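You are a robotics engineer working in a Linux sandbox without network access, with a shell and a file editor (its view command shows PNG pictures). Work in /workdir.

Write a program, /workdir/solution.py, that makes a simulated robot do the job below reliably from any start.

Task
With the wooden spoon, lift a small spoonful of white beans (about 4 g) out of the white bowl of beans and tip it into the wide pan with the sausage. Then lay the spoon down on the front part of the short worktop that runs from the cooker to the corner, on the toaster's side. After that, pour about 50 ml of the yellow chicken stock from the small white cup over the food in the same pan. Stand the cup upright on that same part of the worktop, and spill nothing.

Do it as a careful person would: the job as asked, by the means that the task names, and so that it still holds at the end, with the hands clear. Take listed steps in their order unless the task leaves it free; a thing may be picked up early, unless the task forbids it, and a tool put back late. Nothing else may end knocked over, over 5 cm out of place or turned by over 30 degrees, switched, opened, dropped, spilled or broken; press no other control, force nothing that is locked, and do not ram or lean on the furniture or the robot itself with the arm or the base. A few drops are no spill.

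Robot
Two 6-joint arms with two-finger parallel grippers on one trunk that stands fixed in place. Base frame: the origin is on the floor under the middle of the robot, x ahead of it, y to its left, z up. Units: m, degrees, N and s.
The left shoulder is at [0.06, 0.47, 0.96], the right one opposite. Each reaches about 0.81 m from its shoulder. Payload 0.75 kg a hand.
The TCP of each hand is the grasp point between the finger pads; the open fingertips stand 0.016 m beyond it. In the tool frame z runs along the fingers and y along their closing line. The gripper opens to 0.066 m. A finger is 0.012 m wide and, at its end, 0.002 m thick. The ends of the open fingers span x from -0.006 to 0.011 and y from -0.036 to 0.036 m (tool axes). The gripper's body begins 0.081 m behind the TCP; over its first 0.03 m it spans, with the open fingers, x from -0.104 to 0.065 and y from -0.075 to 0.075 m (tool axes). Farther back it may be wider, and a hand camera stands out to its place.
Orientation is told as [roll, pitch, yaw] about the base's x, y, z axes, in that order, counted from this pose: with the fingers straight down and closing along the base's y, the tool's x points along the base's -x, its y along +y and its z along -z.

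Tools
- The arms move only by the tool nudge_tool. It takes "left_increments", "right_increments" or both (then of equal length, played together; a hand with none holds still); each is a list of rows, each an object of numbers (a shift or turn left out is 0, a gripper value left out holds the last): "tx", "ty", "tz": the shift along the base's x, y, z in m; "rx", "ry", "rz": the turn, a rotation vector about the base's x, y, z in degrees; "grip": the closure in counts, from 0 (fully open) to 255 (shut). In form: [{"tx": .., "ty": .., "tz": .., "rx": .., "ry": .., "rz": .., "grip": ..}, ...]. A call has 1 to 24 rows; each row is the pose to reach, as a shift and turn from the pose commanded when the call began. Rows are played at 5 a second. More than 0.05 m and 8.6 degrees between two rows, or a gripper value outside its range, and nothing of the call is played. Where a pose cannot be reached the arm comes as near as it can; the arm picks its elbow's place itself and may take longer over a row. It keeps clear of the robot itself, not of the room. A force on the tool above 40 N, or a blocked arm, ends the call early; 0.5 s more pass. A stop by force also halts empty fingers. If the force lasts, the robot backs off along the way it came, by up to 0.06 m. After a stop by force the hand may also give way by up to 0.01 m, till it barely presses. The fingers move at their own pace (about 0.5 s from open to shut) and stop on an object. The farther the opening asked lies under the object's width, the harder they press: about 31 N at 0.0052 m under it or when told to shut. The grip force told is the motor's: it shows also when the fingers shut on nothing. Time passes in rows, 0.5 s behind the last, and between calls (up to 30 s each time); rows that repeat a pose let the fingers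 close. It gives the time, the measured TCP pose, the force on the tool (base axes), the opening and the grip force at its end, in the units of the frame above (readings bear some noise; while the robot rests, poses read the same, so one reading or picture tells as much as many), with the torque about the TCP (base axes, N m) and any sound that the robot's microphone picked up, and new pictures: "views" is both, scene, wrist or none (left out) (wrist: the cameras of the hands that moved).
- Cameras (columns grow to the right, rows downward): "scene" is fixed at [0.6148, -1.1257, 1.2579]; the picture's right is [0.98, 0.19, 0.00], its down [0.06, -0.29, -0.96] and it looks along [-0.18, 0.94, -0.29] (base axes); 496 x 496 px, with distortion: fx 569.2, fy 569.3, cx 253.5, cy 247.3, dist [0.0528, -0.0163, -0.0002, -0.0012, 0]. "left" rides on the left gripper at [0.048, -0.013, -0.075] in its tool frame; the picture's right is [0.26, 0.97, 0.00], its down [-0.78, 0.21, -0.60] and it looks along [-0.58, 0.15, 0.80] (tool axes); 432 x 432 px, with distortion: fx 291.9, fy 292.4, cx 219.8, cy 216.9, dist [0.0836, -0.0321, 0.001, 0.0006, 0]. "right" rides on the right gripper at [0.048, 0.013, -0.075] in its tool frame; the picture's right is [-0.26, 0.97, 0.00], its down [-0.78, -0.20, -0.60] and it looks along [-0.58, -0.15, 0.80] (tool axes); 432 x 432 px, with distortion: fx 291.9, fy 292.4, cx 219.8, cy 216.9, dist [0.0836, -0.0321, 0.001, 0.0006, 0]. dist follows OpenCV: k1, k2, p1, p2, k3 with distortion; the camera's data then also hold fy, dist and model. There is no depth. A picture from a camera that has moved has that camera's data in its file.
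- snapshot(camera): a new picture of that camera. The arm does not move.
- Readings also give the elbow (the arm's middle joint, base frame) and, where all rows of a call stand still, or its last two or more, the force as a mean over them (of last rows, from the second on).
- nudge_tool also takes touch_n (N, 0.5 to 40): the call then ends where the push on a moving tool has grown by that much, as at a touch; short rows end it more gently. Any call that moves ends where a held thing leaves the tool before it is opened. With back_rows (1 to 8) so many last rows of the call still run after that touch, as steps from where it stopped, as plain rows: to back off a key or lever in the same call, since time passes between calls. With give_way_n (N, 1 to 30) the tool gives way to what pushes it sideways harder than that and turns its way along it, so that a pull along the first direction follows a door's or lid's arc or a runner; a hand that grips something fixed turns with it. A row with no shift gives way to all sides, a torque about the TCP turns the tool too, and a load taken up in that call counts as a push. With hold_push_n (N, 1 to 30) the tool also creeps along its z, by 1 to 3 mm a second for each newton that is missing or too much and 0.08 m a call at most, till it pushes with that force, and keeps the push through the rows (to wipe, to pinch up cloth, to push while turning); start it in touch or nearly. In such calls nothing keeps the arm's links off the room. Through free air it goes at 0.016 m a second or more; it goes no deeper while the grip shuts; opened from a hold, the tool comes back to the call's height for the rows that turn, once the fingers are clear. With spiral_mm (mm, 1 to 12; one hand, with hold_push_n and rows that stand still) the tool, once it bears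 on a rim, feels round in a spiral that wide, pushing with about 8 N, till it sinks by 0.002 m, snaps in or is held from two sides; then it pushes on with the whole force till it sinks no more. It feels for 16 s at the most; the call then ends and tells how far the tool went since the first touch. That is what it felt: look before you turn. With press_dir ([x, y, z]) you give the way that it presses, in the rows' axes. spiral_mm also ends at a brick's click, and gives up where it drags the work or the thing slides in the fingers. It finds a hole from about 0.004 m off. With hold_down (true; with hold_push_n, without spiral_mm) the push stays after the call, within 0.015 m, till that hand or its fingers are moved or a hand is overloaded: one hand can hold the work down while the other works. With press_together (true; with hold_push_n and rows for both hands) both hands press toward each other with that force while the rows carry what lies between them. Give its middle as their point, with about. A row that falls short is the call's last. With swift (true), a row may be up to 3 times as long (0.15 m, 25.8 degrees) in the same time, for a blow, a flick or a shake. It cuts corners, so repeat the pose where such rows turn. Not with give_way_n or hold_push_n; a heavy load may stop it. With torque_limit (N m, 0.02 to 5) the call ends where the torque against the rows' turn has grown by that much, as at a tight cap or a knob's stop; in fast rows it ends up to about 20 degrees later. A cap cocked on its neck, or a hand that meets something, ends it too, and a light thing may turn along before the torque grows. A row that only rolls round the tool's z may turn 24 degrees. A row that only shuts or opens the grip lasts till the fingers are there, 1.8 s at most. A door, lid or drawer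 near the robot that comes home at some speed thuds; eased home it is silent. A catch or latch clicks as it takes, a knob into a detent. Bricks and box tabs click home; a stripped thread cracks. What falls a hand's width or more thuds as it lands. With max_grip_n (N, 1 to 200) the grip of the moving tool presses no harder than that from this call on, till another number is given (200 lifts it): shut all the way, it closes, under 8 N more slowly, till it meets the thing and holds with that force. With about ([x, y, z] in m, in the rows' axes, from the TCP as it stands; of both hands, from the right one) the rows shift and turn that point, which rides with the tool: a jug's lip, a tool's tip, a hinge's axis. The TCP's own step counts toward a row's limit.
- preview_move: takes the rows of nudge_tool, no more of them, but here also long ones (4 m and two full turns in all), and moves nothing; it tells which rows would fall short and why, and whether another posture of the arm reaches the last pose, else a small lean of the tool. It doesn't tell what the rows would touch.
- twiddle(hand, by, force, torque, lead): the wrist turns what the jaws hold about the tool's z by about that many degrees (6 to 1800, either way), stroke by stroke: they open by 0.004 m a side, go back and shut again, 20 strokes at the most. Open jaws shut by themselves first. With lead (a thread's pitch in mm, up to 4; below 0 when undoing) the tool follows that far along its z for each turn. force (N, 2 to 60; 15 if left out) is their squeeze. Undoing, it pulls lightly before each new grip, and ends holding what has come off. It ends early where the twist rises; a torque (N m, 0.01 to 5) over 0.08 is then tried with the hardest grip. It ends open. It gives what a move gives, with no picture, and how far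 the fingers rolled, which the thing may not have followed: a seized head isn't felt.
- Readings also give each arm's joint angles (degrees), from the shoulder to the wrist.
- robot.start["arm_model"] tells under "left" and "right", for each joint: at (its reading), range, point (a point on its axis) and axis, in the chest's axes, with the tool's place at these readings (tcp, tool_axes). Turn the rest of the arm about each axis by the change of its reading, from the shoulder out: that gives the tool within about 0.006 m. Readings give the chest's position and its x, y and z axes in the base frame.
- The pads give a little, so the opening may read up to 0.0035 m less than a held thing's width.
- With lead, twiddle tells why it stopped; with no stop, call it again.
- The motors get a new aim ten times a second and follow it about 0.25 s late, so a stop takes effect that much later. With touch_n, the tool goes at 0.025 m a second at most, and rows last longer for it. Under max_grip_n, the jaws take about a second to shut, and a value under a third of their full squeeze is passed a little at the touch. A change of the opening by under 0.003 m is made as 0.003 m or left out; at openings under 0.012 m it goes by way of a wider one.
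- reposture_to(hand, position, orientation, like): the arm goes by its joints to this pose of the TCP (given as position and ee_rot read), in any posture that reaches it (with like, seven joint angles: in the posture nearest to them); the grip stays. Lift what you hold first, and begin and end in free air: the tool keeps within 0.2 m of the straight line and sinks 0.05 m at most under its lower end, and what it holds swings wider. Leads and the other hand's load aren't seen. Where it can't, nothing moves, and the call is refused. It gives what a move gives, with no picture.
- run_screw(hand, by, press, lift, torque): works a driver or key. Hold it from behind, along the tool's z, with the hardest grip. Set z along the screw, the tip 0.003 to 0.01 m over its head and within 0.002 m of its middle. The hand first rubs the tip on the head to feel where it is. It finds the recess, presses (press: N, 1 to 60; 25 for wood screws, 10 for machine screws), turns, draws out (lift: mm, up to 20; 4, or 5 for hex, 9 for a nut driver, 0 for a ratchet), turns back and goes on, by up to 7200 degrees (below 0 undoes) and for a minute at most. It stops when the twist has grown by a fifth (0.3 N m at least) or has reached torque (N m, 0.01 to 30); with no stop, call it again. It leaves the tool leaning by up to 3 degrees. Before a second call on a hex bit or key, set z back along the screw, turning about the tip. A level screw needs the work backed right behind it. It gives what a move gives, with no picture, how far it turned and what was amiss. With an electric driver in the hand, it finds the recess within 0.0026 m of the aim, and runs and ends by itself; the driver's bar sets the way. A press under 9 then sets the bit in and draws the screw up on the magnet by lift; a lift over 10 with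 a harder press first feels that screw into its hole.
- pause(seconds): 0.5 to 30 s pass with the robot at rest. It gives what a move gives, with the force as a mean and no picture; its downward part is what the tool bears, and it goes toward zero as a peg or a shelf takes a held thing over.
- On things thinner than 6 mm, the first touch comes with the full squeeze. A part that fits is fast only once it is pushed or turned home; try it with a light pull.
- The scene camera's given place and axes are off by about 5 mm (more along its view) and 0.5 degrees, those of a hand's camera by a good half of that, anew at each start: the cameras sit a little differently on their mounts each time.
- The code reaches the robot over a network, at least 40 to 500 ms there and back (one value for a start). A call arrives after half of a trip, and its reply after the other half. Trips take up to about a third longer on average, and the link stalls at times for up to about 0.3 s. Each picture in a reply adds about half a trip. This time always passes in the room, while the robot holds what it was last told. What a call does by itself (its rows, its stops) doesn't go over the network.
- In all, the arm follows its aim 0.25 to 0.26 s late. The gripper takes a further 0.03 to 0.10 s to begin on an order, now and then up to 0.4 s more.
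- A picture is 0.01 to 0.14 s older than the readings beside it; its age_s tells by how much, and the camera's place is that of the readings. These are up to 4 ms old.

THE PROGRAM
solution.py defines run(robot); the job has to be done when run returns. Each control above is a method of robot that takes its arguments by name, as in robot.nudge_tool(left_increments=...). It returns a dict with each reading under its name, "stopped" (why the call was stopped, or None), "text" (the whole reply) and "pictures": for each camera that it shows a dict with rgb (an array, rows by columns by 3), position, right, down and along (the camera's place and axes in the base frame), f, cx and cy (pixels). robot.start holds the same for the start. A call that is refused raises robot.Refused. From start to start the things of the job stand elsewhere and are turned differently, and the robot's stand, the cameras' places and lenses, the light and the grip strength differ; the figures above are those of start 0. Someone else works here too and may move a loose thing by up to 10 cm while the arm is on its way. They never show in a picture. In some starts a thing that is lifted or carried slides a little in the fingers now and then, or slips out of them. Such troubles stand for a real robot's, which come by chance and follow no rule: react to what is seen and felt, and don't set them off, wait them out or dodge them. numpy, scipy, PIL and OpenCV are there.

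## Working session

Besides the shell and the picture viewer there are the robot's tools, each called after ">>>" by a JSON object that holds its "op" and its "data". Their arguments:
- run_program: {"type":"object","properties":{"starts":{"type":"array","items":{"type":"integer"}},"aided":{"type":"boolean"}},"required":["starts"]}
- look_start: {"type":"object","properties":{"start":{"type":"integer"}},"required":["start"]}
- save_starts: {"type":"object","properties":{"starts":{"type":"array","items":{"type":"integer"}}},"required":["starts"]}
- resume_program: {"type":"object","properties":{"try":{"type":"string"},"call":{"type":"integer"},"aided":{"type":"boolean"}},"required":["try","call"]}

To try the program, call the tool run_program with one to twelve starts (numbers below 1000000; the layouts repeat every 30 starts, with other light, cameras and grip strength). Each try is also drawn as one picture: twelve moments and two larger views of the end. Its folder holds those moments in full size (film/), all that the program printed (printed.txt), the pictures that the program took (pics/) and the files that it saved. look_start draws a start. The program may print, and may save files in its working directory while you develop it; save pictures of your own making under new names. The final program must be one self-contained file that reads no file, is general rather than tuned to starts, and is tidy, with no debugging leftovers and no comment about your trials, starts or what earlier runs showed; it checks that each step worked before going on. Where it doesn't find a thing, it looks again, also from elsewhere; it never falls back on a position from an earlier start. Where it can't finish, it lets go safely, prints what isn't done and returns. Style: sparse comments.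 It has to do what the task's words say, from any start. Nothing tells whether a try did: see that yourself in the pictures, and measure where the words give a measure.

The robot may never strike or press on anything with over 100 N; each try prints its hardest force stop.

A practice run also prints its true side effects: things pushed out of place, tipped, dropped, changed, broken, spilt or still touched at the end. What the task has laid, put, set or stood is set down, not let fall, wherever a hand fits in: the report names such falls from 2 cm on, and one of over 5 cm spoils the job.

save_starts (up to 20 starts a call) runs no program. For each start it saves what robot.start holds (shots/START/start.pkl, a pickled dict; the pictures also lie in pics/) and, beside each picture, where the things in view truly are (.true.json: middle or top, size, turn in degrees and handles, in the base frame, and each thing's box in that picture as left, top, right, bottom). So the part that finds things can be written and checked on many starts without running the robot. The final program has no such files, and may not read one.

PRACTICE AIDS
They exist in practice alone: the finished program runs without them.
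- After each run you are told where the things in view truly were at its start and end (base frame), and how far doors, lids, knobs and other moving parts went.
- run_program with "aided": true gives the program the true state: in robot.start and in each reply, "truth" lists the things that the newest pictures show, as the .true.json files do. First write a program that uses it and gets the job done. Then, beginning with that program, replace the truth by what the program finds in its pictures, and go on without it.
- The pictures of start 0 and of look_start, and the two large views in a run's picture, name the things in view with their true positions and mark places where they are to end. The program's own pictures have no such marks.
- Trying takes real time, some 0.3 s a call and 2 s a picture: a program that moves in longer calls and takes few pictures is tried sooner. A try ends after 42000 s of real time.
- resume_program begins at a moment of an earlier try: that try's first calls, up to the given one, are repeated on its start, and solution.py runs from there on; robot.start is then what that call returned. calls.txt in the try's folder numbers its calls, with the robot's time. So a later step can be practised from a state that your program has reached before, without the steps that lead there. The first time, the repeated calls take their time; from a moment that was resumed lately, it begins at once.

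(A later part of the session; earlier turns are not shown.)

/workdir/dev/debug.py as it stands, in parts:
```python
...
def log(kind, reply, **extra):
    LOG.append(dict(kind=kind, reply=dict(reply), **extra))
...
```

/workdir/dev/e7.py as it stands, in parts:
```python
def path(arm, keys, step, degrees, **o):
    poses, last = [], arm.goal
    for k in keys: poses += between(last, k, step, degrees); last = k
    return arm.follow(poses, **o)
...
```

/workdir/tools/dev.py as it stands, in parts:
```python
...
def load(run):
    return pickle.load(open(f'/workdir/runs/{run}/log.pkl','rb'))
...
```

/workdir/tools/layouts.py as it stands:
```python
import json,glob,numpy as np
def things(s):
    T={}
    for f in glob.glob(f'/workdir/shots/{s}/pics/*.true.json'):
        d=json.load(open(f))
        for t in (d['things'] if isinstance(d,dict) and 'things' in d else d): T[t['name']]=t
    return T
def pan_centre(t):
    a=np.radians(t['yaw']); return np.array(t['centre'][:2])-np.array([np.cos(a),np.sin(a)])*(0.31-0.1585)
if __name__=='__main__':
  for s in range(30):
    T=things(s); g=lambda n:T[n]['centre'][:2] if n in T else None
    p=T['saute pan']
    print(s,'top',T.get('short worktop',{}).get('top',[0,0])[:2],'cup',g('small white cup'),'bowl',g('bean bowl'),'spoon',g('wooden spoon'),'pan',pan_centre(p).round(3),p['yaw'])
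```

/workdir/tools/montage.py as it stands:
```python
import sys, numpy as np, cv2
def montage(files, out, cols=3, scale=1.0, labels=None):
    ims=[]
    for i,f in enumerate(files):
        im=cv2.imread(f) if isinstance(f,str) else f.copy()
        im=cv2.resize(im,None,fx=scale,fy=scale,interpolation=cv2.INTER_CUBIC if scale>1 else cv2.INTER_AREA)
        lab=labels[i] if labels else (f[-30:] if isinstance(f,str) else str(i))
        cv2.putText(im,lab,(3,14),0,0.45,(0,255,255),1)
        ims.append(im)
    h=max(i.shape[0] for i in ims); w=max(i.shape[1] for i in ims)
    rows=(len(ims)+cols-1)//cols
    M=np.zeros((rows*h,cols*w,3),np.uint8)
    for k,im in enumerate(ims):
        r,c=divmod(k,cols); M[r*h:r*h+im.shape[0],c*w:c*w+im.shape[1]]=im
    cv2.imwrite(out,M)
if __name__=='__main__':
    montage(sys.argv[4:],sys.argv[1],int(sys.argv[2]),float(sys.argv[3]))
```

```bash
cd /workdir && cat src/40_job.py src/60_stock.py dev/debug.py dev/common.py dev/e9.py
```

```text
# ---------------------------------------------------------------- the job

SURVEY = [(np.array(p), aim(*angles)) for p, angles in (
    ((0.33, -0.36, 1.15), (0, -6)), ((0.33, -0.27, 1.10), (-40, 0)), ((0.36, -0.2, 1.10), (-70, 10)),
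    ((0.38, -0.33, 1.12), (-30, -15)), ((0.28, -0.42, 1.07), (15, 10)), ((0.33, -0.55, 1.10), (65, 0, 10)),
    ((0.33, -0.2, 1.15), (45, -5)))]
PAN_VIEWS = [(np.array(p), aim(*angles)) for p, angles in (
    ((0.33, -0.08, 1.16), (45, 18)), ((0.40, -0.12, 1.18), (60, 20)), ((0.27, -0.02, 1.18), (20, 20)))]
FINDERS = {'spoon': find_spoon, 'bowl': find_bowl, 'cup': find_cup, 'pan': find_food}


def radial(p, side='right'):
    return bearing(p - SHOULDER[side])


def middle(found):
    return found[0] - found[1] * 0.06 if isinstance(found, tuple) else found


class Cook:
    """The two arms and what is known of the room."""

    def __init__(self, robot):
        self.robot, self.arm, self.helper = robot, Arm(robot, 'right'), Arm(robot, 'left')
        self.room = self.tint = None

    def survey(self):
        arm = self.arm
        pictures = [Picture(arm.reply, arm.model)]
        self.tint = pictures[0].tint()
        for shift in (0, 0.04):
            for p, R in SURVEY:
                arm.swing((p + X * shift, R))
                pictures.append(arm.look())
                tag('survey')  #D
            model, linked = calibrate_joints(pictures, self.tint, calibrate_fingers(pictures, arm.model))
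            edges = find_edges(pictures, self.tint)
            note('model', linked, model.x, edges)  #D
            if linked >= 6 and edges:
                break
        else:
            raise Trouble('the worktop was not recognised')
        arm.model, self.room = model, Room(*edges)
        for name in ('spoon', 'bowl', 'cup'):
            sightings = (FINDERS[name](picture, self.tint) for picture in pictures)
            setattr(self.room, name, next((found for found in sightings if found is not None), None))
        self.locate('pan')

    def views(self, name):
        """Poses from which to look for the thing, the likeliest first."""
        known = getattr(self.room, name)
        if name == 'pan':
            yield from PAN_VIEWS
        elif known is not None:
            heading = bearing(known[1]) if name == 'spoon' else radial(known)
            for aside, distance in ((0, 0.2), (-35, 0.23), (35, 0.23)):
                try:
                    yield self.arm.gaze(at_height(middle(known), 0.96), heading + aside, distance, -3)
                except Trouble:
                    pass
        yield from SURVEY

    def locate(self, name):
        """Look for the thing; tells the picture that showed it."""
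        for pose in self.views(name):
            self.arm.swing(pose, grip=OPEN)
            picture = self.arm.look()
            found = FINDERS[name](picture, self.tint)
            tag(name); note(name, found)  #D
            if found is not None:
                setattr(self.room, name, found)
                return picture
        raise Trouble(f'the {name} is not to be seen')

    def watch(self, name):
        """Look at the thing till two looks agree; tells the last picture."""
        last = None
        for _ in range(6):
            picture = self.locate(name)
            place = middle(getattr(self.room, name))
            if last is not None and apart(place, last) < 0.004:
                return picture
            last = place
        raise Trouble(f'the {name} does not stay in one place')


class Stock:
    """Pouring from the cup."""

    WANTED, SLACK = 50, 6
    CARRY = 1.012
    SHAPE = np.vstack([ring(Z * h, CUP_RADIUS, 16) for h in (0.002, 0.036, CUP_HEIGHT)])

    def __init__(self, cook):
        self.cook, self.arm, self.room = cook, cook.arm, cook.room
        self.hold = self.seen_hold = self.full = None
        self.poured = 0

    def hand_for(self, foot, R, hold=None):
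        """The hand's pose that puts the cup at the foot with these axes."""
        at, axes = hold_pose(self.hold if hold is None else hold)
        return foot - R @ axes.T @ at, R @ axes.T

    def approach(self, foot, heading, hold):
        """Poses from the hover down to the grip."""
        grip = self.hand_for(foot, turn(Z, heading), hold)
        hover = backed(grip, 0.08)[0], aim(heading, hold[3] - 20)
        return [hover, *between(hover, backed(grip, 0.035), 0.03, 10), grip]

    def stance(self, feet, holds):
        """The place, heading and hold that leave the hand the most room, or None."""
        hand, model = hand_shape(0.066), self.arm.model
        for margin, leans in ((0.02, 1), (0.012, 2), (0.008, 4), (0.004, 4), (0.001, 4)):
            for hold, foot, aside in product(holds[:leans], feet, sorted(range(-120, 121, 8), key=lambda a: abs(a + 28))):
                poses = self.approach(foot, radial(foot) + aside, hold)
                lifted = raised(poses[-1], self.CARRY - TOP)
                if (all(self.room.sunk(placed(pose, hand), margin, ['cup']) <= 0 for pose in poses[::-1])
                        and model.reaches(*poses, lifted, raised(poses[0], 0.03), spare=4)):
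                    note('stance', margin, foot, aside, hold)  #D
                    return foot, radial(foot) + aside, hold
        raise Trouble('there is no room for the hand at the cup')

    def gauge(self):
        """Find the standing cup and how far the stock stands under its rim."""
        depths = [headroom(self.cook.watch('cup'), self.cook.tint, self.room.cup)]
        for aside in (-30, 30, 0):
            if sum(d is not None for d in depths) >= 2:
                break
            self.arm.swing(self.arm.gaze(self.room.cup + Z * 0.05, radial(self.room.cup) + aside, 0.18, -15))
            depths.append(headroom(self.arm.look(), self.cook.tint, self.room.cup))
            tag('gauge', cup=self.room.cup)  #D
        depths = [d for d in depths if d is not None]
        note('GAUGE', depths)  #D
        return np.mean(depths) if depths else None

    def take(self):
        arm, room = self.arm, self.room
        for _ in range(5):
            foot, heading, hold = self.stance([room.cup], [np.array([0, 0, 0, lean, 0.0]) for lean in (55, 48, 40, 30)])
            hover, *inward, grip = self.approach(foot, heading, hold)
            arm.swing(raised(hover, 0.03), grip=OPEN)
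            arm.go(hover)
            arm.settle(0.003, 2)
            found, seen = fit_china(arm.look(), foot, CUP_SHAPE, 0.015)
            tag('hover', cup=foot); note('hover', found, seen)  #D
            if seen > 0.4 and apart(found, foot) < 0.01:
                *inward, grip = self.approach(found, heading, hold)[1:]
                arm.go(*inward, step=0.02)
                arm.go(grip, step=0.012)
                arm.settle(0.002)
                self.seen_hold, seen = fit_hold(arm.look(), hold, True)
                tag('straddle'); note('straddle', self.seen_hold, seen); rel(arm, 'open', 'small white cup')  #D
                if seen > 0.35 and 0.036 < arm.set_grip(SHUT) < 0.05:
                    self.hold, self.seen_hold = self.seen_hold, np.full(5, np.inf)
                    self.check_hold()
                    self.hold = np.r_[self.hold[:3], np.degrees(np.arccos(-arm.pose[1][2, 2])), 0]
                    room.cup = None
                    return
                arm.set_grip(OPEN)
                arm.go(*inward[::-1], hover, step=0.02)
            arm.go(raised(hover, 0.03))
            self.cook.watch('cup')
        raise Trouble('the cup could not be gripped')

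    def check_hold(self):
        """Look how the cup sits in the fingers; tells whether it has slid."""
        hold, seen = fit_hold(self.arm.look(), self.hold)
        tag('held'); note('hold', hold, seen); rel(self.arm, 'held', 'small white cup')  #D
        if self.arm.width < 0.02:
            raise Lost('the cup left the fingers')
        slid = seen > 0.4 and (np.abs(hold - self.seen_hold) > [0.002, 1, 0.002, 3.5, 90]).any()
        if slid:
            self.hold, self.seen_hold = np.r_[hold[:4], 0], hold
        return slid

    def tilted(self, plan, tilt):
        """The hand's pose with the cup tilted so far and its lip as low over the food as is safe."""
        spot, heading, way = plan
        tip = turn(np.cross(Z, way), tilt)
        foot, R = at_height(spot, 0.985) - tip @ (way * CUP_RADIUS + Z * CUP_HEIGHT), tip @ turn(Z, heading)
        pose = self.hand_for(foot, R)
        points = np.vstack([placed(pose, hand_shape(0.045)), placed((foot, R), self.SHAPE)])
        return raised(pose, max(0, self.room.sunk(points, 0.011)) + V['extra'])

    def plan_pour(self, final):
        """The spot, the hand's heading and the way to tip that keep the lip low and near the pan's middle."""
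        pan, plans = self.room.pan, []
        out = radial(pan)
        for (heading, way), aside in product(((-10, -85), (-20, -80), (-30, -80), (-40, -85), (-50, -85)), (-0.02, 0, 0.02, 0.04)):
            for back in np.arange(0, 0.116, 0.005):
                plan = pan - level(out) * back + level(out + 90) * aside, out + heading, level(out + way)
                poses = []
                for tilt in (final, 50, 35, 20, 0):
                    poses.append(self.tilted(plan, tilt))
                    if not self.arm.model.reaches(poses[-1], spare=1):
                        break
                else:
                    if not self.arm.model.reaches(self.above(plan), spare=0):
                        continue
                    plans.append((np.mean([p[2] for p, _ in poses[:3]]) + 0.3 * apart(plan[0], pan), plan))
                    break
        if not plans:
            raise Trouble('the pan is out of reach')
        return min(plans, key=lambda plan: plan[0])[1]

    def upright(self, foot=None, heading=None):
        """The hand's pose with the cup upright at carrying height, by default where it is now."""
        foot = placed(self.arm.goal, hold_pose(self.hold)[0]) if foot is None else foot
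        heading = bearing(self.arm.goal[1][:, 1]) - 90 if heading is None else heading
        return self.hand_for(at_height(foot, self.CARRY), turn(Z, heading))

    def above(self, plan):
        spot, heading, way = plan
        return self.upright(spot - way * CUP_RADIUS - level(radial(spot)) * 0.01, heading)

    def pour(self, depth, final):
        """Carry the cup to the pan and tilt it to the final angle, checking its seat on the way."""
        arm = self.arm
        plan = self.plan_pour(final)
        note('PLAN', 'final', final, 'off', apart(plan[0], self.room.pan), 'heading', plan[1] - radial(self.room.pan), [round(placed(self.tilted(plan, t), hold_pose(self.hold)[0] + hold_pose(self.hold)[1] @ (turn(Z, -plan[1]) @ plan[2] * CUP_RADIUS + Z * CUP_HEIGHT))[2], 3) for t in (35, 50, final)])  #D
        arm.go(self.upright(), step=0.015)
        self.check_hold()
        arm.carry(self.above(plan))
        onset = np.degrees(np.arctan(depth / BORE))
        tilt = 0
        for stop in (0, onset - 6, max(onset, final - 10), final, final):
            if self.check_hold() or stop > tilt:
                rate = 4 if stop < onset else V['rate']
                arm.go(*[self.tilted(plan, t) for t in np.r_[np.arange(tilt, stop, rate), stop]], step=0.012, degrees=5)
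                arm.settle(0.004, 1)
            tilt = stop
            self.cook.helper.look(); tag('pour')  #D
        self.cook.robot.pause(seconds=1)
        arm.go(*[self.tilted(plan, t) for t in np.linspace(final, 0, 12)], degrees=7)
        arm.go(self.above(plan))

    def stand(self):
        """Set the cup down on a free spot of the worktop's front part."""
        arm, room = self.arm, self.room
        self.check_hold()
        arm.go(self.upright(), step=0.015)
        spots = Grid(room.front + 0.07, room.front + 0.24, room.side - 0.46, room.side - 0.07, 0.02).points(TOP).reshape(-1, 3)
        spots = [s for s in spots[np.argsort(apart(spots, np.array([room.front + 0.18, room.side - 0.11, 0])))]
                 if room.sunk(ring(s, CUP_RADIUS, 16), 0.045) <= 0]
        foot, heading, _ = self.stance(spots[:40], [self.hold])
        arm.carry(self.upright(foot, heading))
        for height in (0.03, 0.008):
            self.check_hold()
            arm.go(self.hand_for(foot + Z * height, turn(Z, heading)), step=0.015)
        arm.settle(0.002, 2)
        self.check_hold()
        hover, *inward, grip = self.approach(foot, heading, self.hold)
        arm.go(raised(grip, -0.001), step=0.003, free=False)
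        rel(arm, 'down', 'small white cup')  #D
        arm.set_grip(OPEN)
        rel(arm, 'free', 'small white cup')  #D
        self.hold, room.cup = None, foot
        arm.go(*inward[::-1], hover, raised(hover, 0.03), step=0.02)

    def serve(self):
        self.full = depth = self.gauge()
        if depth is None:
            raise Trouble('the stock in the cup is not to be seen')
        for _ in range(3):
            wanted = min(self.full + self.WANTED / millilitres(1), DEPTH - 0.001)
            final = brentq(lambda tilt: headroom_after(tilt) - wanted, 10, 89.9)
            self.cook.locate('pan')
            self.take()
            if self.hold[3] < 45:
                self.stand()
                self.cook.watch('cup')
                self.take()
            self.pour(depth, final)
            self.stand()
            depth = self.gauge() or wanted
            self.poured = millilitres(depth - self.full)
            note('RESULT', self.poured)  #D
            if self.poured > self.WANTED - self.SLACK:
                return
import pickle, traceback
LOG, NOTES = [], open('notes.txt', 'w')
np.set_printoptions(suppress=True, linewidth=200, precision=4)
def log(kind, reply, **extra):
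    LOG.append(dict(kind=kind, reply=dict(reply), **extra))
def note(*a):
    n = sum(l['kind'] in ('move', 'look', 'pause') for l in LOG)
    print(f'[{n}]', *a, file=NOTES, flush=True)
def truth(arm, name):
    for l in LOG[::-1]:
        for t in l['reply'].get('truth', []):
            if t['name'] == name: return t
def debugged(f):
    def run(robot):
        log('start', robot.start)
        try: f(robot)
        except Exception: note(traceback.format_exc()); print('CRASH', traceback.format_exc()[-120:])
        finally: pickle.dump(LOG, open('log.pkl', 'wb'))
    return run
def tag(name, **extra):
    LOG[-1].update(tag=name, **extra)
import random, json
V = {k: random.SystemRandom().choice(v) for k, v in json.load(open('/workdir/dev/variant.json')).items()}
def rel(arm, tag, name='wooden spoon'):
    t = truth(arm, name); p, R = arm.pose
    if t: note('TRUE', tag, arm.reply['clock'], 'w', arm.width, 'd', np.round((np.array(t['centre']) - p) @ R * 1000, 1), 'tilt', t['tilt'], t['foot_top_z'], t['centre'])
def run(robot):
    print(V)
    cook = Cook(robot); cook.survey()
    cook.helper.swing(cook.helper.gaze(at_height(cook.room.pan, 0.96), radial(cook.room.pan, 'left') - 10, 0.38, 10))
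    Stock(cook).serve()
```

```bash
cd /workdir && cat dev/e6.py dev/r1.py tools/dev.py tools/n.sh
```

```text
def run(robot):
    arm = Arm(robot, 'right'); left = Arm(robot, 'left')
    pics, tint = survey(arm)
    head, way = first(find_spoon, pics, tint)
    bowl = first(find_bowl, pics, tint); cup = first(find_cup, pics, tint)
    note(head, way, bowl, cup)
    arm.go([0.33, -0.3, 1.15], aim(50, 30), 0.04, 8); arm.look(); tag('pan0')
    arm.go([0.36, -0.12, 1.14], aim(55, 20), 0.04, 8); arm.look(); tag('pan1')
    arm.go([0.30, -0.05, 1.17], aim(30, 15), 0.04, 8); arm.look(); tag('pan2')
    if cup is not None:
        for h, l, dist in ((30, -24, 0.19), (-10, 5, 0.19), (0, 25, 0.2)):
            arm.go(*gaze(arm, cup + Z * 0.05, radial(cup) + h, dist, lean=l), 0.04, 8); P = arm.look(); tag('cup')
            c = find_cup(P, tint); note('cup', c); cup = cup if c is None else c
    views = []
    for h, l in ((0, 0), (40, -24), (70, -24)):
        arm.go(*gaze(arm, bowl + Z * 0.05, h, 0.22, lean=l), 0.04, 8); P = arm.look(); tag('bowl'); views.append(P)
        b = find_bowl(P, tint); note('bowl', b); bowl = bowl if b is None else b
    zb = bean_level(views[1:], bowl); bean_level(views[:2], bowl)
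    R = aim(bearing(way), 0)
    lever = 0.11
    arm.go(head - way * lever + Z * 0.14, R, 0.04, 8, grip=100); arm.go(head - way * lever + Z * 0.05, R)
    head, way = find_spoon(arm.look(), tint) or (head, way); tag('spoon')
    R = aim(bearing(way), 0)
    g = at_height(head - way * lever, TOP + 0.016)
    arm.go(g + Z * 0.02, R); arm.go(g + Z * 0.008); arm.go(g + Z * 0.003); arm.go(g - Z * 0.001, free=False)
    arm.set_grip(SHUT); rel(arm, 'grip'); arm.look(); tag('shallow')
    arm.go(g + Z * 0.12); arm.look(); tag('shallow')
    psi = 90 * np.sign(way[1])
    d = level(psi)
    g = at_height(bowl + d * 0.01 - X * 0.01, 0.986 + 0.016)
    arm.go(g + Z * 0.03, aim(psi)); arm.go(g + Z * 0.008); arm.go(g + Z * 0.001); rel(arm, 'rim')
    arm.set_grip(200)
    arm.go(g - Z * 0.013, aim(psi, 20)); arm.settle(); rel(arm, 'low'); arm.look(); tag('rim')
    arm.set_grip(SHUT); rel(arm, 'regrip')
    p, R = arm.pose
    off = R.T @ (at_height(p + d * (lever + 0.037), 0.996) - p)
    arm.go(g + Z * 0.04); rel(arm, 'up'); arm.look(); tag('empty')
    left.go([0.345, 0.135, 1.185], aim(-100, 12), 0.04, 8); left.look(); tag('back')
    def tip(p, psi, tilt, roll=0):
        R = turn(Z, psi) @ turn(Y, tilt) @ turn(X, roll) @ aim(0, 20)
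        return p - R @ off, R
    def pose(u, z, tilt, roll=0): return tip(at_height(bowl + d * u, z), psi, tilt, roll)
    def path(keys, step, degrees, **o):
        poses, last = [], arm.goal
        for k in keys: poses += between(last, k, step, degrees); last = k
        arm.follow(poses, **o)
    rng = np.random.default_rng(int(abs(bowl[1]) * 1e6))
    for k in range(5):
        D = rng.uniform(0.012, 0.026); S = 0.03
        path([pose(0.035, 1.025, 0), pose(-0.02, zb + 0.02, 42)], 0.03, 6); arm.settle(0.0015, 2)
        path([pose(0.0, zb - D, 42), pose(S, zb - D, 32), pose(S + 0.008, zb, 20), pose(S + 0.008, zb + 0.02, 10), pose(S + 0.008, 1.01, 0)], 0.005, 2.5, free=False)
        arm.look(); tag('load', D=D); rel(arm, f'scoop {D:.3f}')
        via = tip(np.array([0.43, -0.2, 1.06]), 75 if psi > 0 else 20, 0)
        station = tip(np.array([0.35, 0.10, 1.05]) + level(62) * 0.037, 62, 0)
        path([pose(S + 0.008, 1.04, 0), via, station], 0.018, 3); rel(arm, 'station')
        left.look(); tag('count', D=D); arm.look(); tag('station')
        path([via, pose(0.035, 1.04, 0), pose(0.035, 1.01, 0)], 0.018, 3); rel(arm, 'back')
        path([pose(0.02, zb + 0.02, 40), pose(0.0, zb + 0.015, 50)], 0.02, 4); arm.look(); tag('dumped')
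    path([pose(0.035, 1.04, 0)], 0.03, 6)
def run(robot):
    for k in range(12):
        r = robot.nudge_tool(right_increments=[dict(tz=0.01)]); log('move', r)
        t = truth(None, 'small white cup')
        note(r['clock'], r['right_position'][2], r['right_width'], r['right_finger_force'], r['right_wrist_force'], t and (t['centre'], t['tilt']), r['stopped'])
        if r['stopped']: break
    for k in range(10):
        r = robot.nudge_tool(right_increments=[dict(ty=0.01 * i * (-1) ** k) for i in range(1, 8)]); log('move', r)
        t = truth(None, 'small white cup')
        note(r['clock'], r['right_position'][2], r['right_width'], r['right_finger_force'], r['right_wrist_force'], t and (t['centre'], t['tilt']), r['stopped'])
        if r['stopped']: break
import sys,pickle,time,glob,json,os
sys.path.insert(0,'/workdir/tools')
for f in sorted(glob.glob('/workdir/src/*.py')): exec(compile(open(f).read(),f,'exec'))
from montage import montage
np.set_printoptions(suppress=True,linewidth=200,precision=3)
def bgr(P): return np.ascontiguousarray(P.rgb[...,::-1].astype(np.uint8))
def dots(im,uv,col=(0,0,255),k=1,o=(0,0),r=1):
    for u in np.reshape(uv,(-1,2)): cv2.circle(im,tuple(np.round((u-o+.5)*k-.5).astype(int).tolist()),r,col,-1)
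note=print
def load(run):
    return pickle.load(open(f'/workdir/runs/{run}/log.pkl','rb'))
def pic(l, model=None):
    return Picture(l['reply'], model or Model(l.get('side','right'), l['x'], l['shift']))
def looks(L, side=None, tag=None):
    return [l for l in L if l['kind']=='look' and (side is None or l.get('side','right')==side) and (tag is None or l.get('tag','').startswith(tag))]
def true_of(l, name):
    return next((t for t in l['reply'].get('truth',[]) if t['name']==name), None)
#!/bin/bash
# n.sh RUN [pattern] : compact notes
grep -v '   err' /workdir/runs/$1/notes.txt | grep -E "${2:-.}" | sed -E 's/np.float(64|32)\(([^)]*)\)/\2/g; s/([0-9]\.[0-9]{4})[0-9]+/\1/g' | cut -c1-${3:-120}
```

```bash
cd /workdir && cat tools/dry.py; ls runs/017_start2 runs/016_start4; cat runs/017_start2/notes.txt | cut -c1-200 | grep TRUE | head -30
```

```text
"""dry.py [-m] LAYOUTS : run solution.py against a kinematic mock, perception stubbed by the truth"""
import sys, os, io, re, traceback, pickle, multiprocessing as mp
sys.path.insert(0,'/workdir/tools')
from layouts import things
import numpy as np
def one(arg):
    s, seed = arg
    os.makedirs(f'/tmp/dry/{s}_{seed}',exist_ok=True); os.chdir(f'/tmp/dry/{s}_{seed}')
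    G={'__name__':'sol'}; exec(compile(open('/workdir/solution.py').read().replace('run = debugged(run)',''),'solution.py','exec'),G)
    import cv2; cv2.setNumThreads(1)
    g=type('g',(),{k:staticmethod(v) if callable(v) and not isinstance(v,type) else v for k,v in G.items() if not k.startswith('__')})
    T=things(s); rng=np.random.default_rng(seed*100+s); TOP=g.TOP
    start=pickle.load(open(f'/workdir/shots/{s}/start.pkl','rb'))
    sp=T['wooden spoon']; c=np.array(sp['centre']); way=g.unit((c-sp['handles'][0])*[1,1,0])
    p=T['saute pan']; c2=np.array(p['centre']); d=g.unit((np.array(p['handles'][0])-c2)*[1,1,0])
    ph=T.get('phone'); front=(T['short worktop']['top'][0]-0.17) if 'short worktop' in T else (0.35 if s in(16,19) else 0.30); side=(T['short worktop']['top'][1]+0.255) if 'short worktop' in T else -0.135
    W=dict(spoon=(g.at_height(c+way*0.1255,TOP+0.011),way),bowl=g.at_height(T['bean bowl']['centre'],TOP),cup=g.at_height(T['small white cup']['centre'],TOP),pan=g.at_height(c2-d*0.111,0.944))
    def room(skip=None):
        r=g.Room(front,side)
        for k,v in W.items(): setattr(r,k,None if k==skip else v)
        return r
    if seed:
        k=['spoon','bowl','cup','pan'][seed%4]
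        for _ in range(500):
            sh=g.level(rng.uniform(0,360))*rng.uniform(0.04,0.1)
            if k=='spoon': new=(W[k][0]+sh,way); pts=new[0]+np.vstack([np.outer(np.linspace(-.29,.03,20),way),g.ring(np.zeros(3),0.026,8)])
            else: new=W[k]+sh; pts=g.ring(new,{'bowl':.073,'cup':.025,'pan':.157}[k],24)
            if k=='pan':
                if new[1]-0.157>side and new[0]-0.157>front-0.03: W[k]=new; break
            elif room(k).sunk(pts,0.008)<=0 and pts[:,0].min()>front and pts[:,1].max()<side: W[k]=new; break
    off=np.r_[rng.normal(0,[.5,.6,2.5,1,2.5]),0,0,rng.normal(0,[.003,.002,.003,.004])]
    class Robot:
        class Refused(Exception): pass
        def __init__(s): s.start=start; s.r={k:v for k,v in start.items()}; s.worst=(-1,None); s.rows=0; s.calls=0; s.held=None
        def nudge_tool(s,**k):
            side='right' if 'right_increments' in k else 'left'; rows=k[side+'_increments']; assert 1<=len(rows)<=24
            p0,R0=g.read_pose(s.r,side); last=np.zeros(6); s.r=dict(s.r); s.calls+=1
            for r in rows:
                v=np.array([r[n] for n in('tx','ty','tz','rx','ry','rz')]); s.rows+=1
                assert np.linalg.norm((v-last)[:3])<=0.05 and np.linalg.norm(g.rotvec(g.spin(v[3:])@g.spin(last[3:]).T))<=8.6,'row too long'; last=v
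                if 'grip' in r:
                    w=0.066*(1-r['grip']/255); tp=M[side].true(p0,R0)[0]
                    if r['grip']>230 and side=='right':
                        s.held=s.held or ('cup' if g.apart(tp,W['cup'])<0.03 else 'spoon'); w=0.043 if s.held=='cup' else 0.006 if tp[2]>0.95 else 0.009
                    elif side=='right' and s.held and (w>0.03 or s.held=='cup'):
                        if s.held=='cup': W['cup']=g.at_height(g.placed(M[side].true(p0,R0),g.GRIP_POINT),TOP); S['poured']=True
                        else: R=M[side].true(p0,R0)[1]; wy=g.unit(-R[:,0]*[1,1,0]); W['spoon']=(g.at_height(tp+wy*0.11,TOP+0.011),wy)
                        s.held=None
                    s.r[side+'_width']=w
                pose=M[side].true(p0+v[:3],g.spin(v[3:])@R0)
                sk=room(s.held).sunk(g.placed(pose,g.hand_shape(s.r[side+'_width'])),0.0,['spoon'] if pose[0][2]<0.945 else [])
                if sk>s.worst[0]: s.worst=(round(sk,3),[f.name for f in traceback.extract_stack() if f.filename=='solution.py'][1:-1])
            s.r[side+'_position']=(p0+v[:3]).tolist(); s.r[side+'_ee_rot']=g.Rotation.from_matrix(g.spin(v[3:])@R0@g.DOWN.T).as_euler('xyz',degrees=True).tolist()
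            s.r.update(stopped=None,text='',truth=[]); return s.r
        def snapshot(s,camera):
            s.calls+=1; p,R=g.read_pose(s.r,camera); p0,R0=g.read_pose(start,camera); l=dict(start['pictures'][camera]); D=R@R0.T
            l['position']=p+D@(np.array(l['position'])-p0)
            for k in('right','down','along'): l[k]=D@l[k]
            return {'pictures':{camera:l}}
        def pause(s,seconds): return s.r
    M={'right':g.Model('right',off),'left':g.Model('left')}; S={}; R=Robot()
    def visible(P,pt): u=P.project(pt); return (u>15).all() and (u<417).all()
    for k in W: G['FINDERS'][k]=lambda P,t,k=k: W[k] if visible(P,g.middle(W[k])) else None
    G.update(calibrate_joints=lambda *a:(M['right'],8),calibrate_fingers=lambda p,m:m,find_edges=lambda *a:(front,side),
        headroom=lambda *a:0.049 if S.get('poured') else 0.015, fit_china=lambda P,gs,shape,*a:(W['cup' if shape is G['CUP_SHAPE'] else 'bowl'],0.8),
        fit_hold=lambda P,h,*a:(np.array(h,float),0.7),fit_seat=lambda P,t,h,*a:(np.array(h,float),0.7),bean_level=lambda *a:0.955,find_food=lambda *a:W['pan'],log=lambda *a,**k:None,tag=lambda *a,**k:None,print=lambda *a,**k:print(*a,**k) if k else out.append(' '.join(map(str,a))))
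    if os.path.exists('/workdir/tools/dry_stubs.py'): exec(open('/workdir/tools/dry_stubs.py').read(),{**globals(),**locals()})
    out=[]; G['FRICTION'][:]=0
    try: G['run'](R); res='ok'
    except Exception as e: res=repr(e)+' '+str([(f.name,f.lineno) for f in traceback.extract_tb(e.__traceback__)][2:])
    notes=open('notes.txt').read() if os.path.exists('notes.txt') else ''
    return s,seed,res,R.worst,R.rows,R.calls,notes,out
if __name__=='__main__':
    seeds=eval(sys.argv[2]) if len(sys.argv)>2 else [0]; pat=sys.argv[3] if len(sys.argv)>3 else None
    with mp.Pool() as pool: Rs=pool.map(one,[(s,k) for k in seeds for s in eval(sys.argv[1])],1)
    bad=0; groups={}
    for s,seed,res,worst,rows,calls,notes,out in Rs:
        extra=[re.sub(r'np.float64\(([^)]*)\)',r'\1',l) for l in notes.split('\n') if pat and re.search(pat,l)]
        extra=[re.sub(r'(\.\d{3})\d+',r'\1',l[l.index(']')+2:]) for l in extra]
        fail=res!='ok' or worst[0]>0 or any('not done' in o.lower() for o in out); bad+=fail
        if fail or extra: groups.setdefault(' '.join(map(str,[res[:250],worst if worst[0]>0 else '',[o[:200] for o in out if 'not done' in o.lower()] or '',*extra])),[]).append(f'{s}' + (f'.{seed}' if seed else ''))
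    for k,v in list(groups.items())[:32]: print(','.join(v),k)
    print(len(Rs),'runs',bad,'bad; rows',np.mean([r[4] for r in Rs]).round(),'calls',np.mean([r[5] for r in Rs]).round())
runs/016_start4:
calls.txt
film
film.png
log.pkl
notes.txt
pics
printed.txt
solution.py

runs/017_start2:
calls.txt
film
film.png
log.pkl
notes.txt
pics
printed.txt
solution.py
```

```bash
cd /workdir && cat runs/017_start2/notes.txt | cut -c1-200 | head -24; cat runs/017_start2/printed.txt | tail -5; for r in 016_start0 016_start3 016_start14 016_start4 016_start7; do echo == $r; tools/n.sh $r 'TRUE|stopped|hold' 150 | head -14; done
```

```text
[1] 52.3 0.9545 0.0434 33.2 [-5.4, -5.9, -6.2] ([0.492, -0.281, 0.95], 1) None
[2] 53.3 0.9561 0.0434 33.4 [0.5, -0.1, -11.1] ([0.492, -0.281, 0.952], 2) None
[3] 54.4 0.9666 0.0434 33.0 [-0.4, -1.1, -11.7] ([0.492, -0.28, 0.962], 2) None
[4] 55.4 0.9761 0.0434 33.1 [0.5, -1.2, -11.9] ([0.493, -0.28, 0.972], 2) None
[5] 56.5 0.9887 0.0451 0.2 [1.2, -1.4, -9.7] ([0.498, -0.279, 0.953], 11) None
[6] 57.5 0.9959 0.0442 33.0 [0.6, -0.9, -11.6] ([0.498, -0.279, 0.96], 10) None
[7] 58.5 1.0056 0.0442 33.0 [0.9, -0.7, -11.1] ([0.498, -0.278, 0.97], 10) None
[8] 59.6 1.0156 0.0442 32.9 [0.7, 0.2, -11.4] ([0.499, -0.277, 0.98], 10) None
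[9] 60.6 1.0255 0.0442 33.1 [-0.3, 0.4, -11.9] ([0.498, -0.277, 0.989], 10) None
[10] 61.7 1.0352 0.0442 33.0 [0.0, 0.2, -12.4] ([0.499, -0.277, 0.999], 10) None
[11] 62.7 1.0451 0.0442 32.7 [1.5, 0.3, -10.4] ([0.5, -0.276, 1.009], 10) None
[12] 63.7 1.0551 0.0442 33.5 [0.8, -0.2, -10.8] ([0.5, -0.275, 1.019], 10) None
[13] 66.0 1.0713 0.0442 32.5 [-10.7, -12.0, -6.2] ([0.498, -0.208, 1.034], 11) None
[14] 68.2 1.0623 0.0442 32.7 [14.0, 12.3, 0.3] ([0.501, -0.274, 1.026], 10) None
[15] 70.5 1.0714 0.0442 32.8 [-10.5, -11.8, -6.4] ([0.498, -0.209, 1.034], 11) None
[16] 72.7 1.0614 0.0442 33.1 [13.2, 11.5, -0.5] ([0.502, -0.273, 1.025], 10) None
[17] 75.0 1.0715 0.0442 33.0 [-11.2, -12.6, -5.9] ([0.498, -0.209, 1.034], 11) None
[18] 77.2 1.062 0.0442 32.9 [13.6, 12.2, 0.3] ([0.502, -0.273, 1.025], 10) None
[19] 79.4 1.0709 0.0442 33.2 [-10.2, -13.1, -5.7] ([0.498, -0.209, 1.034], 11) None
[20] 81.7 1.062 0.0442 33.0 [12.1, 11.5, 0.3] ([0.502, -0.274, 1.025], 10) None
[21] 83.9 1.0714 0.0442 32.9 [-10.9, -13.2, -6.4] ([0.498, -0.208, 1.034], 11) None
[22] 86.2 1.0623 0.0442 32.9 [13.5, 12.7, 0.5] ([0.502, -0.274, 1.025], 10) None
== 016_start0
[32] TRUE open 46.3 w 0.0659 d [ 15.2   4.5 -11.6] tilt 0 [0.914, 0.986] [0.509, -0.331, 0.95]
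[34] hold [-0.0015 -0.0002  0.0005 56.0137 -1.1027] 0.7
[34] TRUE held 48.3 w 0.0429 d [ 14.9   4.5 -11.7] tilt 0 [0.914, 0.986] [0.51, -0.331, 0.95]
[36] hold [ 0.0082  0.0016  0.0079 38.5916 -0.9312] 0.25
[36] TRUE held 51.6 w 0.0435 d [41.5  4.6  5.7] tilt 1 [0.975, 1.048] [0.505, -0.33, 1.011]
[37] stopped: stopped in row 19 (right hand): the held thing left the tool; the commanded pose is now the measured one []
    raise (Lost if 'left the tool' in stopped else Trouble)(stopped)
<run_path>.Lost: stopped in row 19 (right hand): the held thing left the tool; the commanded pose is now the measured one
== 016_start3
[32] TRUE open 46.5 w 0.0659 d [ 14.5  20.1 -10.3] tilt 0 [0.914, 0.986] [0.525, -0.265, 0.95]
[34] hold [-0.0019 -0.0019  0.0016 56.5981 -1.2746] 0.5875
[34] TRUE held 48.5 w 0.0425 d [ 15.1  15.9 -11.7] tilt 0 [0.914, 0.986] [0.525, -0.268, 0.95]
[36] hold [ 0.0056  0.0018  0.0101 45.9622 -0.6445] 0.325
[36] TRUE held 51.9 w 0.0437 d [65.2 11.7 77.7] tilt 74 [0.905, 0.987] [0.568, -0.272, 0.946]
[37] stopped: stopped in row 1 (right hand): the held thing left the tool; the commanded pose is now the measured one []
    raise (Lost if 'left the tool' in stopped else Trouble)(stopped)
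<run_path>.Lost: stopped in row 1 (right hand): the held thing left the tool; the commanded pose is now the measured one
== 016_start14
[42] TRUE open 55.7 w 0.066 d [ 24.   -3.7 -24. ] tilt 0 [0.914, 0.986] [0.497, -0.352, 0.95]
[44] hold [-0.009  -0.0007  0.0008 54.9741 -0.713 ] 0.6875
[44] TRUE held 57.5 w 0.0415 d [ 23.5  -7.8 -23.6] tilt 1 [0.914, 0.987] [0.496, -0.355, 0.95]
[45] stopped: stopped in row 7 (right hand): the held thing left the tool; the commanded pose is now the measured one []
    raise (Lost if 'left the tool' in stopped else Trouble)(stopped)
<run_path>.Lost: stopped in row 7 (right hand): the held thing left the tool; the commanded pose is now the measured one
== 016_start4
[32] TRUE open 49.6 w 0.0661 d [ 15.1  11.7 -13.6] tilt 0 [0.914, 0.986] [0.499, -0.281, 0.95]
[34] hold [-0.0005 -0.0018  0.0018 56.452  -0.5985] 0.775
[34] TRUE held 51.8 w 0.0432 d [ 15.6   8.8 -13.8] tilt 0 [0.914, 0.986] [0.499, -0.283, 0.95]
[36] hold [-0.0002 -0.0014  0.0018 56.9877 -0.5536] 0.7
[36] TRUE held 55.2 w 0.0432 d [ 14.9   9.4 -14.3] tilt 1 [1.005, 1.078] [0.498, -0.281, 1.042]
[38] hold [-0.001  -0.0013  0.0012 56.4773  0.1695] 0.5625
[38] TRUE held 60.7 w 0.0432 d [ 18.1   8.8 -15. ] tilt 1 [1.007, 1.08] [0.385, 0.014, 1.044]
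[40] hold [-0.0012 -0.0006  0.0013 56.3534  0.1379] 0.6125
[40] TRUE held 60.7 w 0.0432 d [ 18.1   8.8 -15. ] tilt 1 [1.007, 1.08] [0.385, 0.014, 1.044]
[44] hold [-0.0026 -0.0011  0.0025 50.5776  0.4745] 0.6
[44] TRUE held 67.8 w 0.0432 d [ 21.7   7.5 -10.6] tilt 22 [0.947, 1.037] [0.38, 0.029, 0.992]
[48] hold [-0.0025 -0.0016  0.0017 50.0076  0.3167] 0.7
[48] TRUE held 74.7 w 0.0432 d [21.9  3.3 -4.2] tilt 56 [0.948, 1.041] [0.375, 0.029, 0.994]
[51] hold [-0.0028 -0.0014  0.0018 50.0353  0.487 ] 0.55
== 016_start7
[33] TRUE open 45.6 w 0.066 d [11.4  6.9 -6.8] tilt 0 [0.914, 0.986] [0.503, -0.285, 0.95]
[35] hold [-0.0006 -0.0014  0.0015 55.9547 -1.1119] 0.7375
[35] TRUE held 47.5 w 0.0432 d [11.2  4.7 -6.7] tilt 0 [0.914, 0.986] [0.503, -0.287, 0.95]
[37] hold [-0.0007 -0.001   0.002  56.2327 -1.2277] 0.6375
[37] TRUE held 50.7 w 0.0432 d [10.   5.6 -6.8] tilt 0 [1.006, 1.079] [0.503, -0.286, 1.043]
[39] hold [-0.001  -0.0008  0.0014 55.6359 -0.7059] 0.6375
[39] TRUE held 56.7 w 0.0432 d [10.6  2.2 -5.7] tilt 1 [1.006, 1.078] [0.462, 0.082, 1.042]
[41] hold [-0.0012 -0.0008  0.0011 55.767   0.0189] 0.575
[41] TRUE held 56.7 w 0.0432 d [10.6  2.2 -5.7] tilt 1 [1.006, 1.079] [0.462, 0.082, 1.042]
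[44] hold [-0.0013 -0.0018  0.0013 56.414  -0.2839] 0.5125
[44] TRUE held 62.3 w 0.0432 d [11.3  0.9 -5.8] tilt 32 [0.948, 1.043] [0.457, 0.097, 0.996]
[47] hold [-0.001  -0.0012  0.0016 57.2091 -0.2307] 0.7125
[47] TRUE held 67.5 w 0.0431 d [11.4 -0.5 -5.5] tilt 61 [0.944, 1.035] [0.455, 0.096, 0.989]
[50] hold [-0.0016 -0.001   0.0013 56.8704 -0.0807] 0.65
```

```bash
cd /workdir && cat > /tmp/a.py <<'E'
import pickle,glob,os
for d in sorted(glob.glob('runs/0*')):
    if not os.path.exists(d+'/log.pkl'): continue
    L=pickle.load(open(d+'/log.pkl','rb'))
    ev=[]; held=0; last=None
    for l in L:
        r=l['reply']
        if 'right_width' not in r or l['kind']=='look': continue
        w,f=r['right_width'],r['right_finger_force']
        if r.get('stopped'): ev.append(f"STOP@{r['clock']}:{r['stopped'][-75:-45]}")
        if last is not None and last[1]>15 and f>15 and abs(w-last[0])>0.0005: ev.append(f"{r['clock']}:{(w-last[0])*1000:+.1f}")
        if last is not None and last[1]<15 and f>15: ev.append(f"[{r['clock']} w{w*1000:.1f}")
        if last is not None and last[1]>15 and f<15: ev.append(f"{r['clock']}]")
        last=(w,f)
    print(d[5:],' '.join(ev)[:330])
E
python3 /tmp/a.py
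```

```text
Traceback (most recent call last):
  File "/tmp/a.py", line 7, in <module>
    r=l['reply']
      ~^^^^^^^^^
TypeError: tuple indices must be integers or slices, not str
```

```bash
cd /workdir && sed -i "s/    ev=\[\]; held=0; last=None/    ev=[]; held=0; last=None\n    if not L or not isinstance(L[0],dict): continue/" /tmp/a.py && python3 /tmp/a.py
```

```text
006_start3 [44.4 w9.2 STOP@51.2:): the held thing left the too 51.2:-9.2 61.6] [83.5 w0.0 101.4]
007_start0 [28.9 w9.2 49.0]
007_start15 [32.5 w9.4 53.2]
007_start3 [29.0 w9.2 49.7]
007_start33 STOP@24.4:adings are from after the stop
007_start7 [28.1 w9.3 47.4]
008_start0 
009_start2 [34.5 w9.2 43.6] [51.4 w6.2 95.3:-1.2
010_start2 [52.7 w9.2 61.6] [67.2 w6.2 196.3:-1.4 215.1:-0.6
010_start3 [47.5 w9.2 55.1] [62.7 w5.6 125.6:-1.1 131.9:-1.1 135.1:-0.8 172.7:-1.2
010_start4 [50.1 w9.6 58.6] [66.4 w6.1
010_start7 [45.2 w9.2 52.8] [59.5 w5.5 86.1:-1.8 103.5:-0.6 120.0:-1.1 163.8:-1.3
011_start2 [43.0 w47.9 51.3:-0.6 STOP@54.1:adings are from after the stop STOP@56.5:adings are from after the stop STOP@59.5:adings are from after the stop STOP@62.1:adings are from after the stop 78.5] [99.0 w47.3 STOP@105.9:): the held thing left the too 105.9:-47.3 135.9] [152.8 w0.0 190.0]
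011_start4 [38.3 w47.3 73.1] [89.7 w47.3 125.6] [142.4 w47.3 179.1]
012_start0 
013_start0 [39.3 w42.4
013_start1 
013_start2 [48.9 w44.0
013_start4 [40.4 w43.2
014_start0 
014_start2 
014_start4 
015_start2 [50.7 w43.4 STOP@54.6:): the held thing left the too 54.6:-43.4
016_start0 [48.3 w42.9 51.6:+0.6 STOP@57.6:): the held thing left the too 57.6:-43.5
016_start14 [57.5 w41.5 STOP@61.3:): the held thing left the too 61.3:-41.5
016_start3 [48.5 w42.5 51.9:+1.2 STOP@54.0:): the held thing left the too 54.0:-43.7
016_start4 [51.8 w43.2 104.0]
016_start7 [47.5 w43.2 95.7]
017_start2 56.5] [57.5 w44.2
```

```bash
cd /workdir && cat > /tmp/a.py <<'E'
import pickle,glob,os,sys
for d,name,t0,t1 in (('013_start0','small white cup',36,60),('013_start2','small white cup',46,60),('011_start2','small white cup',41,55),('011_start2','small white cup',97,108),('006_start3','wooden spoon',42,53),('007_start3','wooden spoon',27,36),('015_start2','small white cup',49,60),('016_start14','small white cup',56,65)):
    L=pickle.load(open('runs/'+d+'/log.pkl','rb')); print(d)
    for l in L:
        r=l['reply']
        if 'right_width' not in r or not t0<=r['clock']<=t1 or l['kind']=='look': continue
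        t=next((t for t in r.get('truth',[]) if t['name']==name),None)
        print('  ',r['clock'],r['right_position'],r['right_width'],r['right_finger_force'],t and (t['centre'],t['tilt']), [s for s in r['text'].split('\n') if 'sound' in s.lower() or 'thud' in s])
E
python3 /tmp/a.py; cat runs/016_start3/printed.txt | tail; tail -3 runs/016_start3/calls.txt | cut -c1-300
```

```text
013_start0
   36.7 [0.5262, -0.3312, 0.9549] 0.0659 0.1 ([0.509, -0.331, 0.95], 0) []
   37.6 [0.5257, -0.3319, 0.9542] 0.0659 0.1 ([0.509, -0.331, 0.95], 0) []
   39.3 [0.5263, -0.3309, 0.9554] 0.0424 30.5 ([0.509, -0.33, 0.95], 0) []
   40.8 [0.5237, -0.3326, 0.9677] 0.0424 30.8 ([0.506, -0.333, 0.962], 1) []
   42.9 [0.5237, -0.3274, 1.062] 0.0424 31.1 ([0.504, -0.328, 1.055], 1) []
013_start2
   46.9 [0.5006, -0.2723, 0.9472] 0.0661 0.0 ([0.493, -0.28, 0.95], 0) []
   48.9 [0.4981, -0.2731, 0.9465] 0.044 33.0 ([0.492, -0.282, 0.95], 0) []
   50.6 [0.4986, -0.2784, 0.9653] 0.044 33.0 ([0.492, -0.287, 0.969], 2) []
   53.0 [0.5088, -0.2671, 1.0776] 0.044 33.2 ([0.502, -0.276, 1.08], 6) []
   57.8 [0.5087, -0.2669, 1.0781] 0.044 32.9 ([0.502, -0.276, 1.08], 6) []
011_start2
   41.0 [0.4893, -0.2716, 0.9588] 0.0661 0.0 ([0.493, -0.28, 0.95], 0) []
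   43.0 [0.4906, -0.2713, 0.9601] 0.0479 33.4 ([0.494, -0.28, 0.951], 1) []
   44.7 [0.4924, -0.2708, 0.9843] 0.0479 33.0 ([0.496, -0.279, 0.975], 1) []
   46.6 [0.4929, -0.2713, 1.0844] 0.0479 33.3 ([0.495, -0.277, 1.074], 1) []
   51.3 [0.4309, 0.0608, 1.057] 0.0473 30.9 ([0.434, 0.055, 1.045], 1) []
   54.1 [0.4312, 0.0631, 1.0287] 0.0473 30.9 ([0.432, 0.058, 1.018], 12) []
011_start2
   99.0 [0.4889, -0.2708, 0.9613] 0.0473 33.1 ([0.491, -0.279, 0.95], 0) []
   100.9 [0.4934, -0.2675, 0.9847] 0.0473 33.1 ([0.495, -0.275, 0.973], 0) []
   102.8 [0.4955, -0.2736, 1.0839] 0.0473 33.2 ([0.496, -0.279, 1.071], 0) []
   105.9 [0.4709, -0.1465, 1.0799] 0.0 22.8 ([0.571, -0.207, 0.939], 89) ['heard: thud']
006_start3
   42.5 [0.3491, -0.3152, 0.9321] 0.04 0.1 ([0.352, -0.352, 0.92], 0) []
   44.4 [0.348, -0.3142, 0.9319] 0.0092 30.6 ([0.353, -0.352, 0.92], 0) []
   47.0 [0.3463, -0.3099, 1.0143] 0.0092 30.1 ([0.352, -0.349, 0.998], 2) []
   48.7 [0.347, -0.3094, 1.0273] 0.0092 30.0 ([0.353, -0.348, 1.011], 2) []
   51.2 [0.4335, -0.4435, 1.0374] 0.0 23.6 ([0.39, -0.453, 0.92], 1) []
007_start3
   27.4 [0.3493, -0.3321, 0.9318] 0.0411 2.8 ([0.352, -0.352, 0.92], 0) []
   29.0 [0.3469, -0.3323, 0.9317] 0.0092 30.3 ([0.35, -0.352, 0.921], 1) []
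   30.4 [0.3488, -0.3324, 0.9395] 0.0092 29.8 ([0.352, -0.353, 0.928], 1) []
   31.6 [0.3494, -0.3321, 0.9608] 0.0092 29.8 ([0.353, -0.352, 0.949], 1) []
   32.8 [0.3487, -0.333, 0.9899] 0.0092 30.5 ([0.353, -0.354, 0.978], 1) []
   34.5 [0.348, -0.3329, 1.052] 0.0092 29.7 ([0.353, -0.354, 1.04], 1) []
   35.7 [0.3489, -0.3825, 1.0512] 0.0092 30.1 ([0.353, -0.403, 1.04], 1) []
015_start2
   50.7 [0.5022, -0.2735, 0.9541] 0.0434 33.4 ([0.493, -0.282, 0.95], 0) []
   54.6 [0.5035, -0.2743, 1.0366] 0.0 26.1 ([0.5, -0.288, 0.95], 0) []
016_start14
   57.5 [0.525, -0.3727, 0.9567] 0.0415 26.8 ([0.496, -0.355, 0.95], 1) []
   61.3 [0.523, -0.3717, 1.0473] 0.0 17.3 ([0.56, -0.339, 0.939], 89) []
{'extra': 0, 'rate': 2.0}
CRASH run_path>.Lost: stopped in row 1 (right hand): the held thing left the tool; the commanded pose is now the measured one

35 51.9 s nudge_tool
36 52.1 s snapshot
37 54.0 s nudge_tool
```

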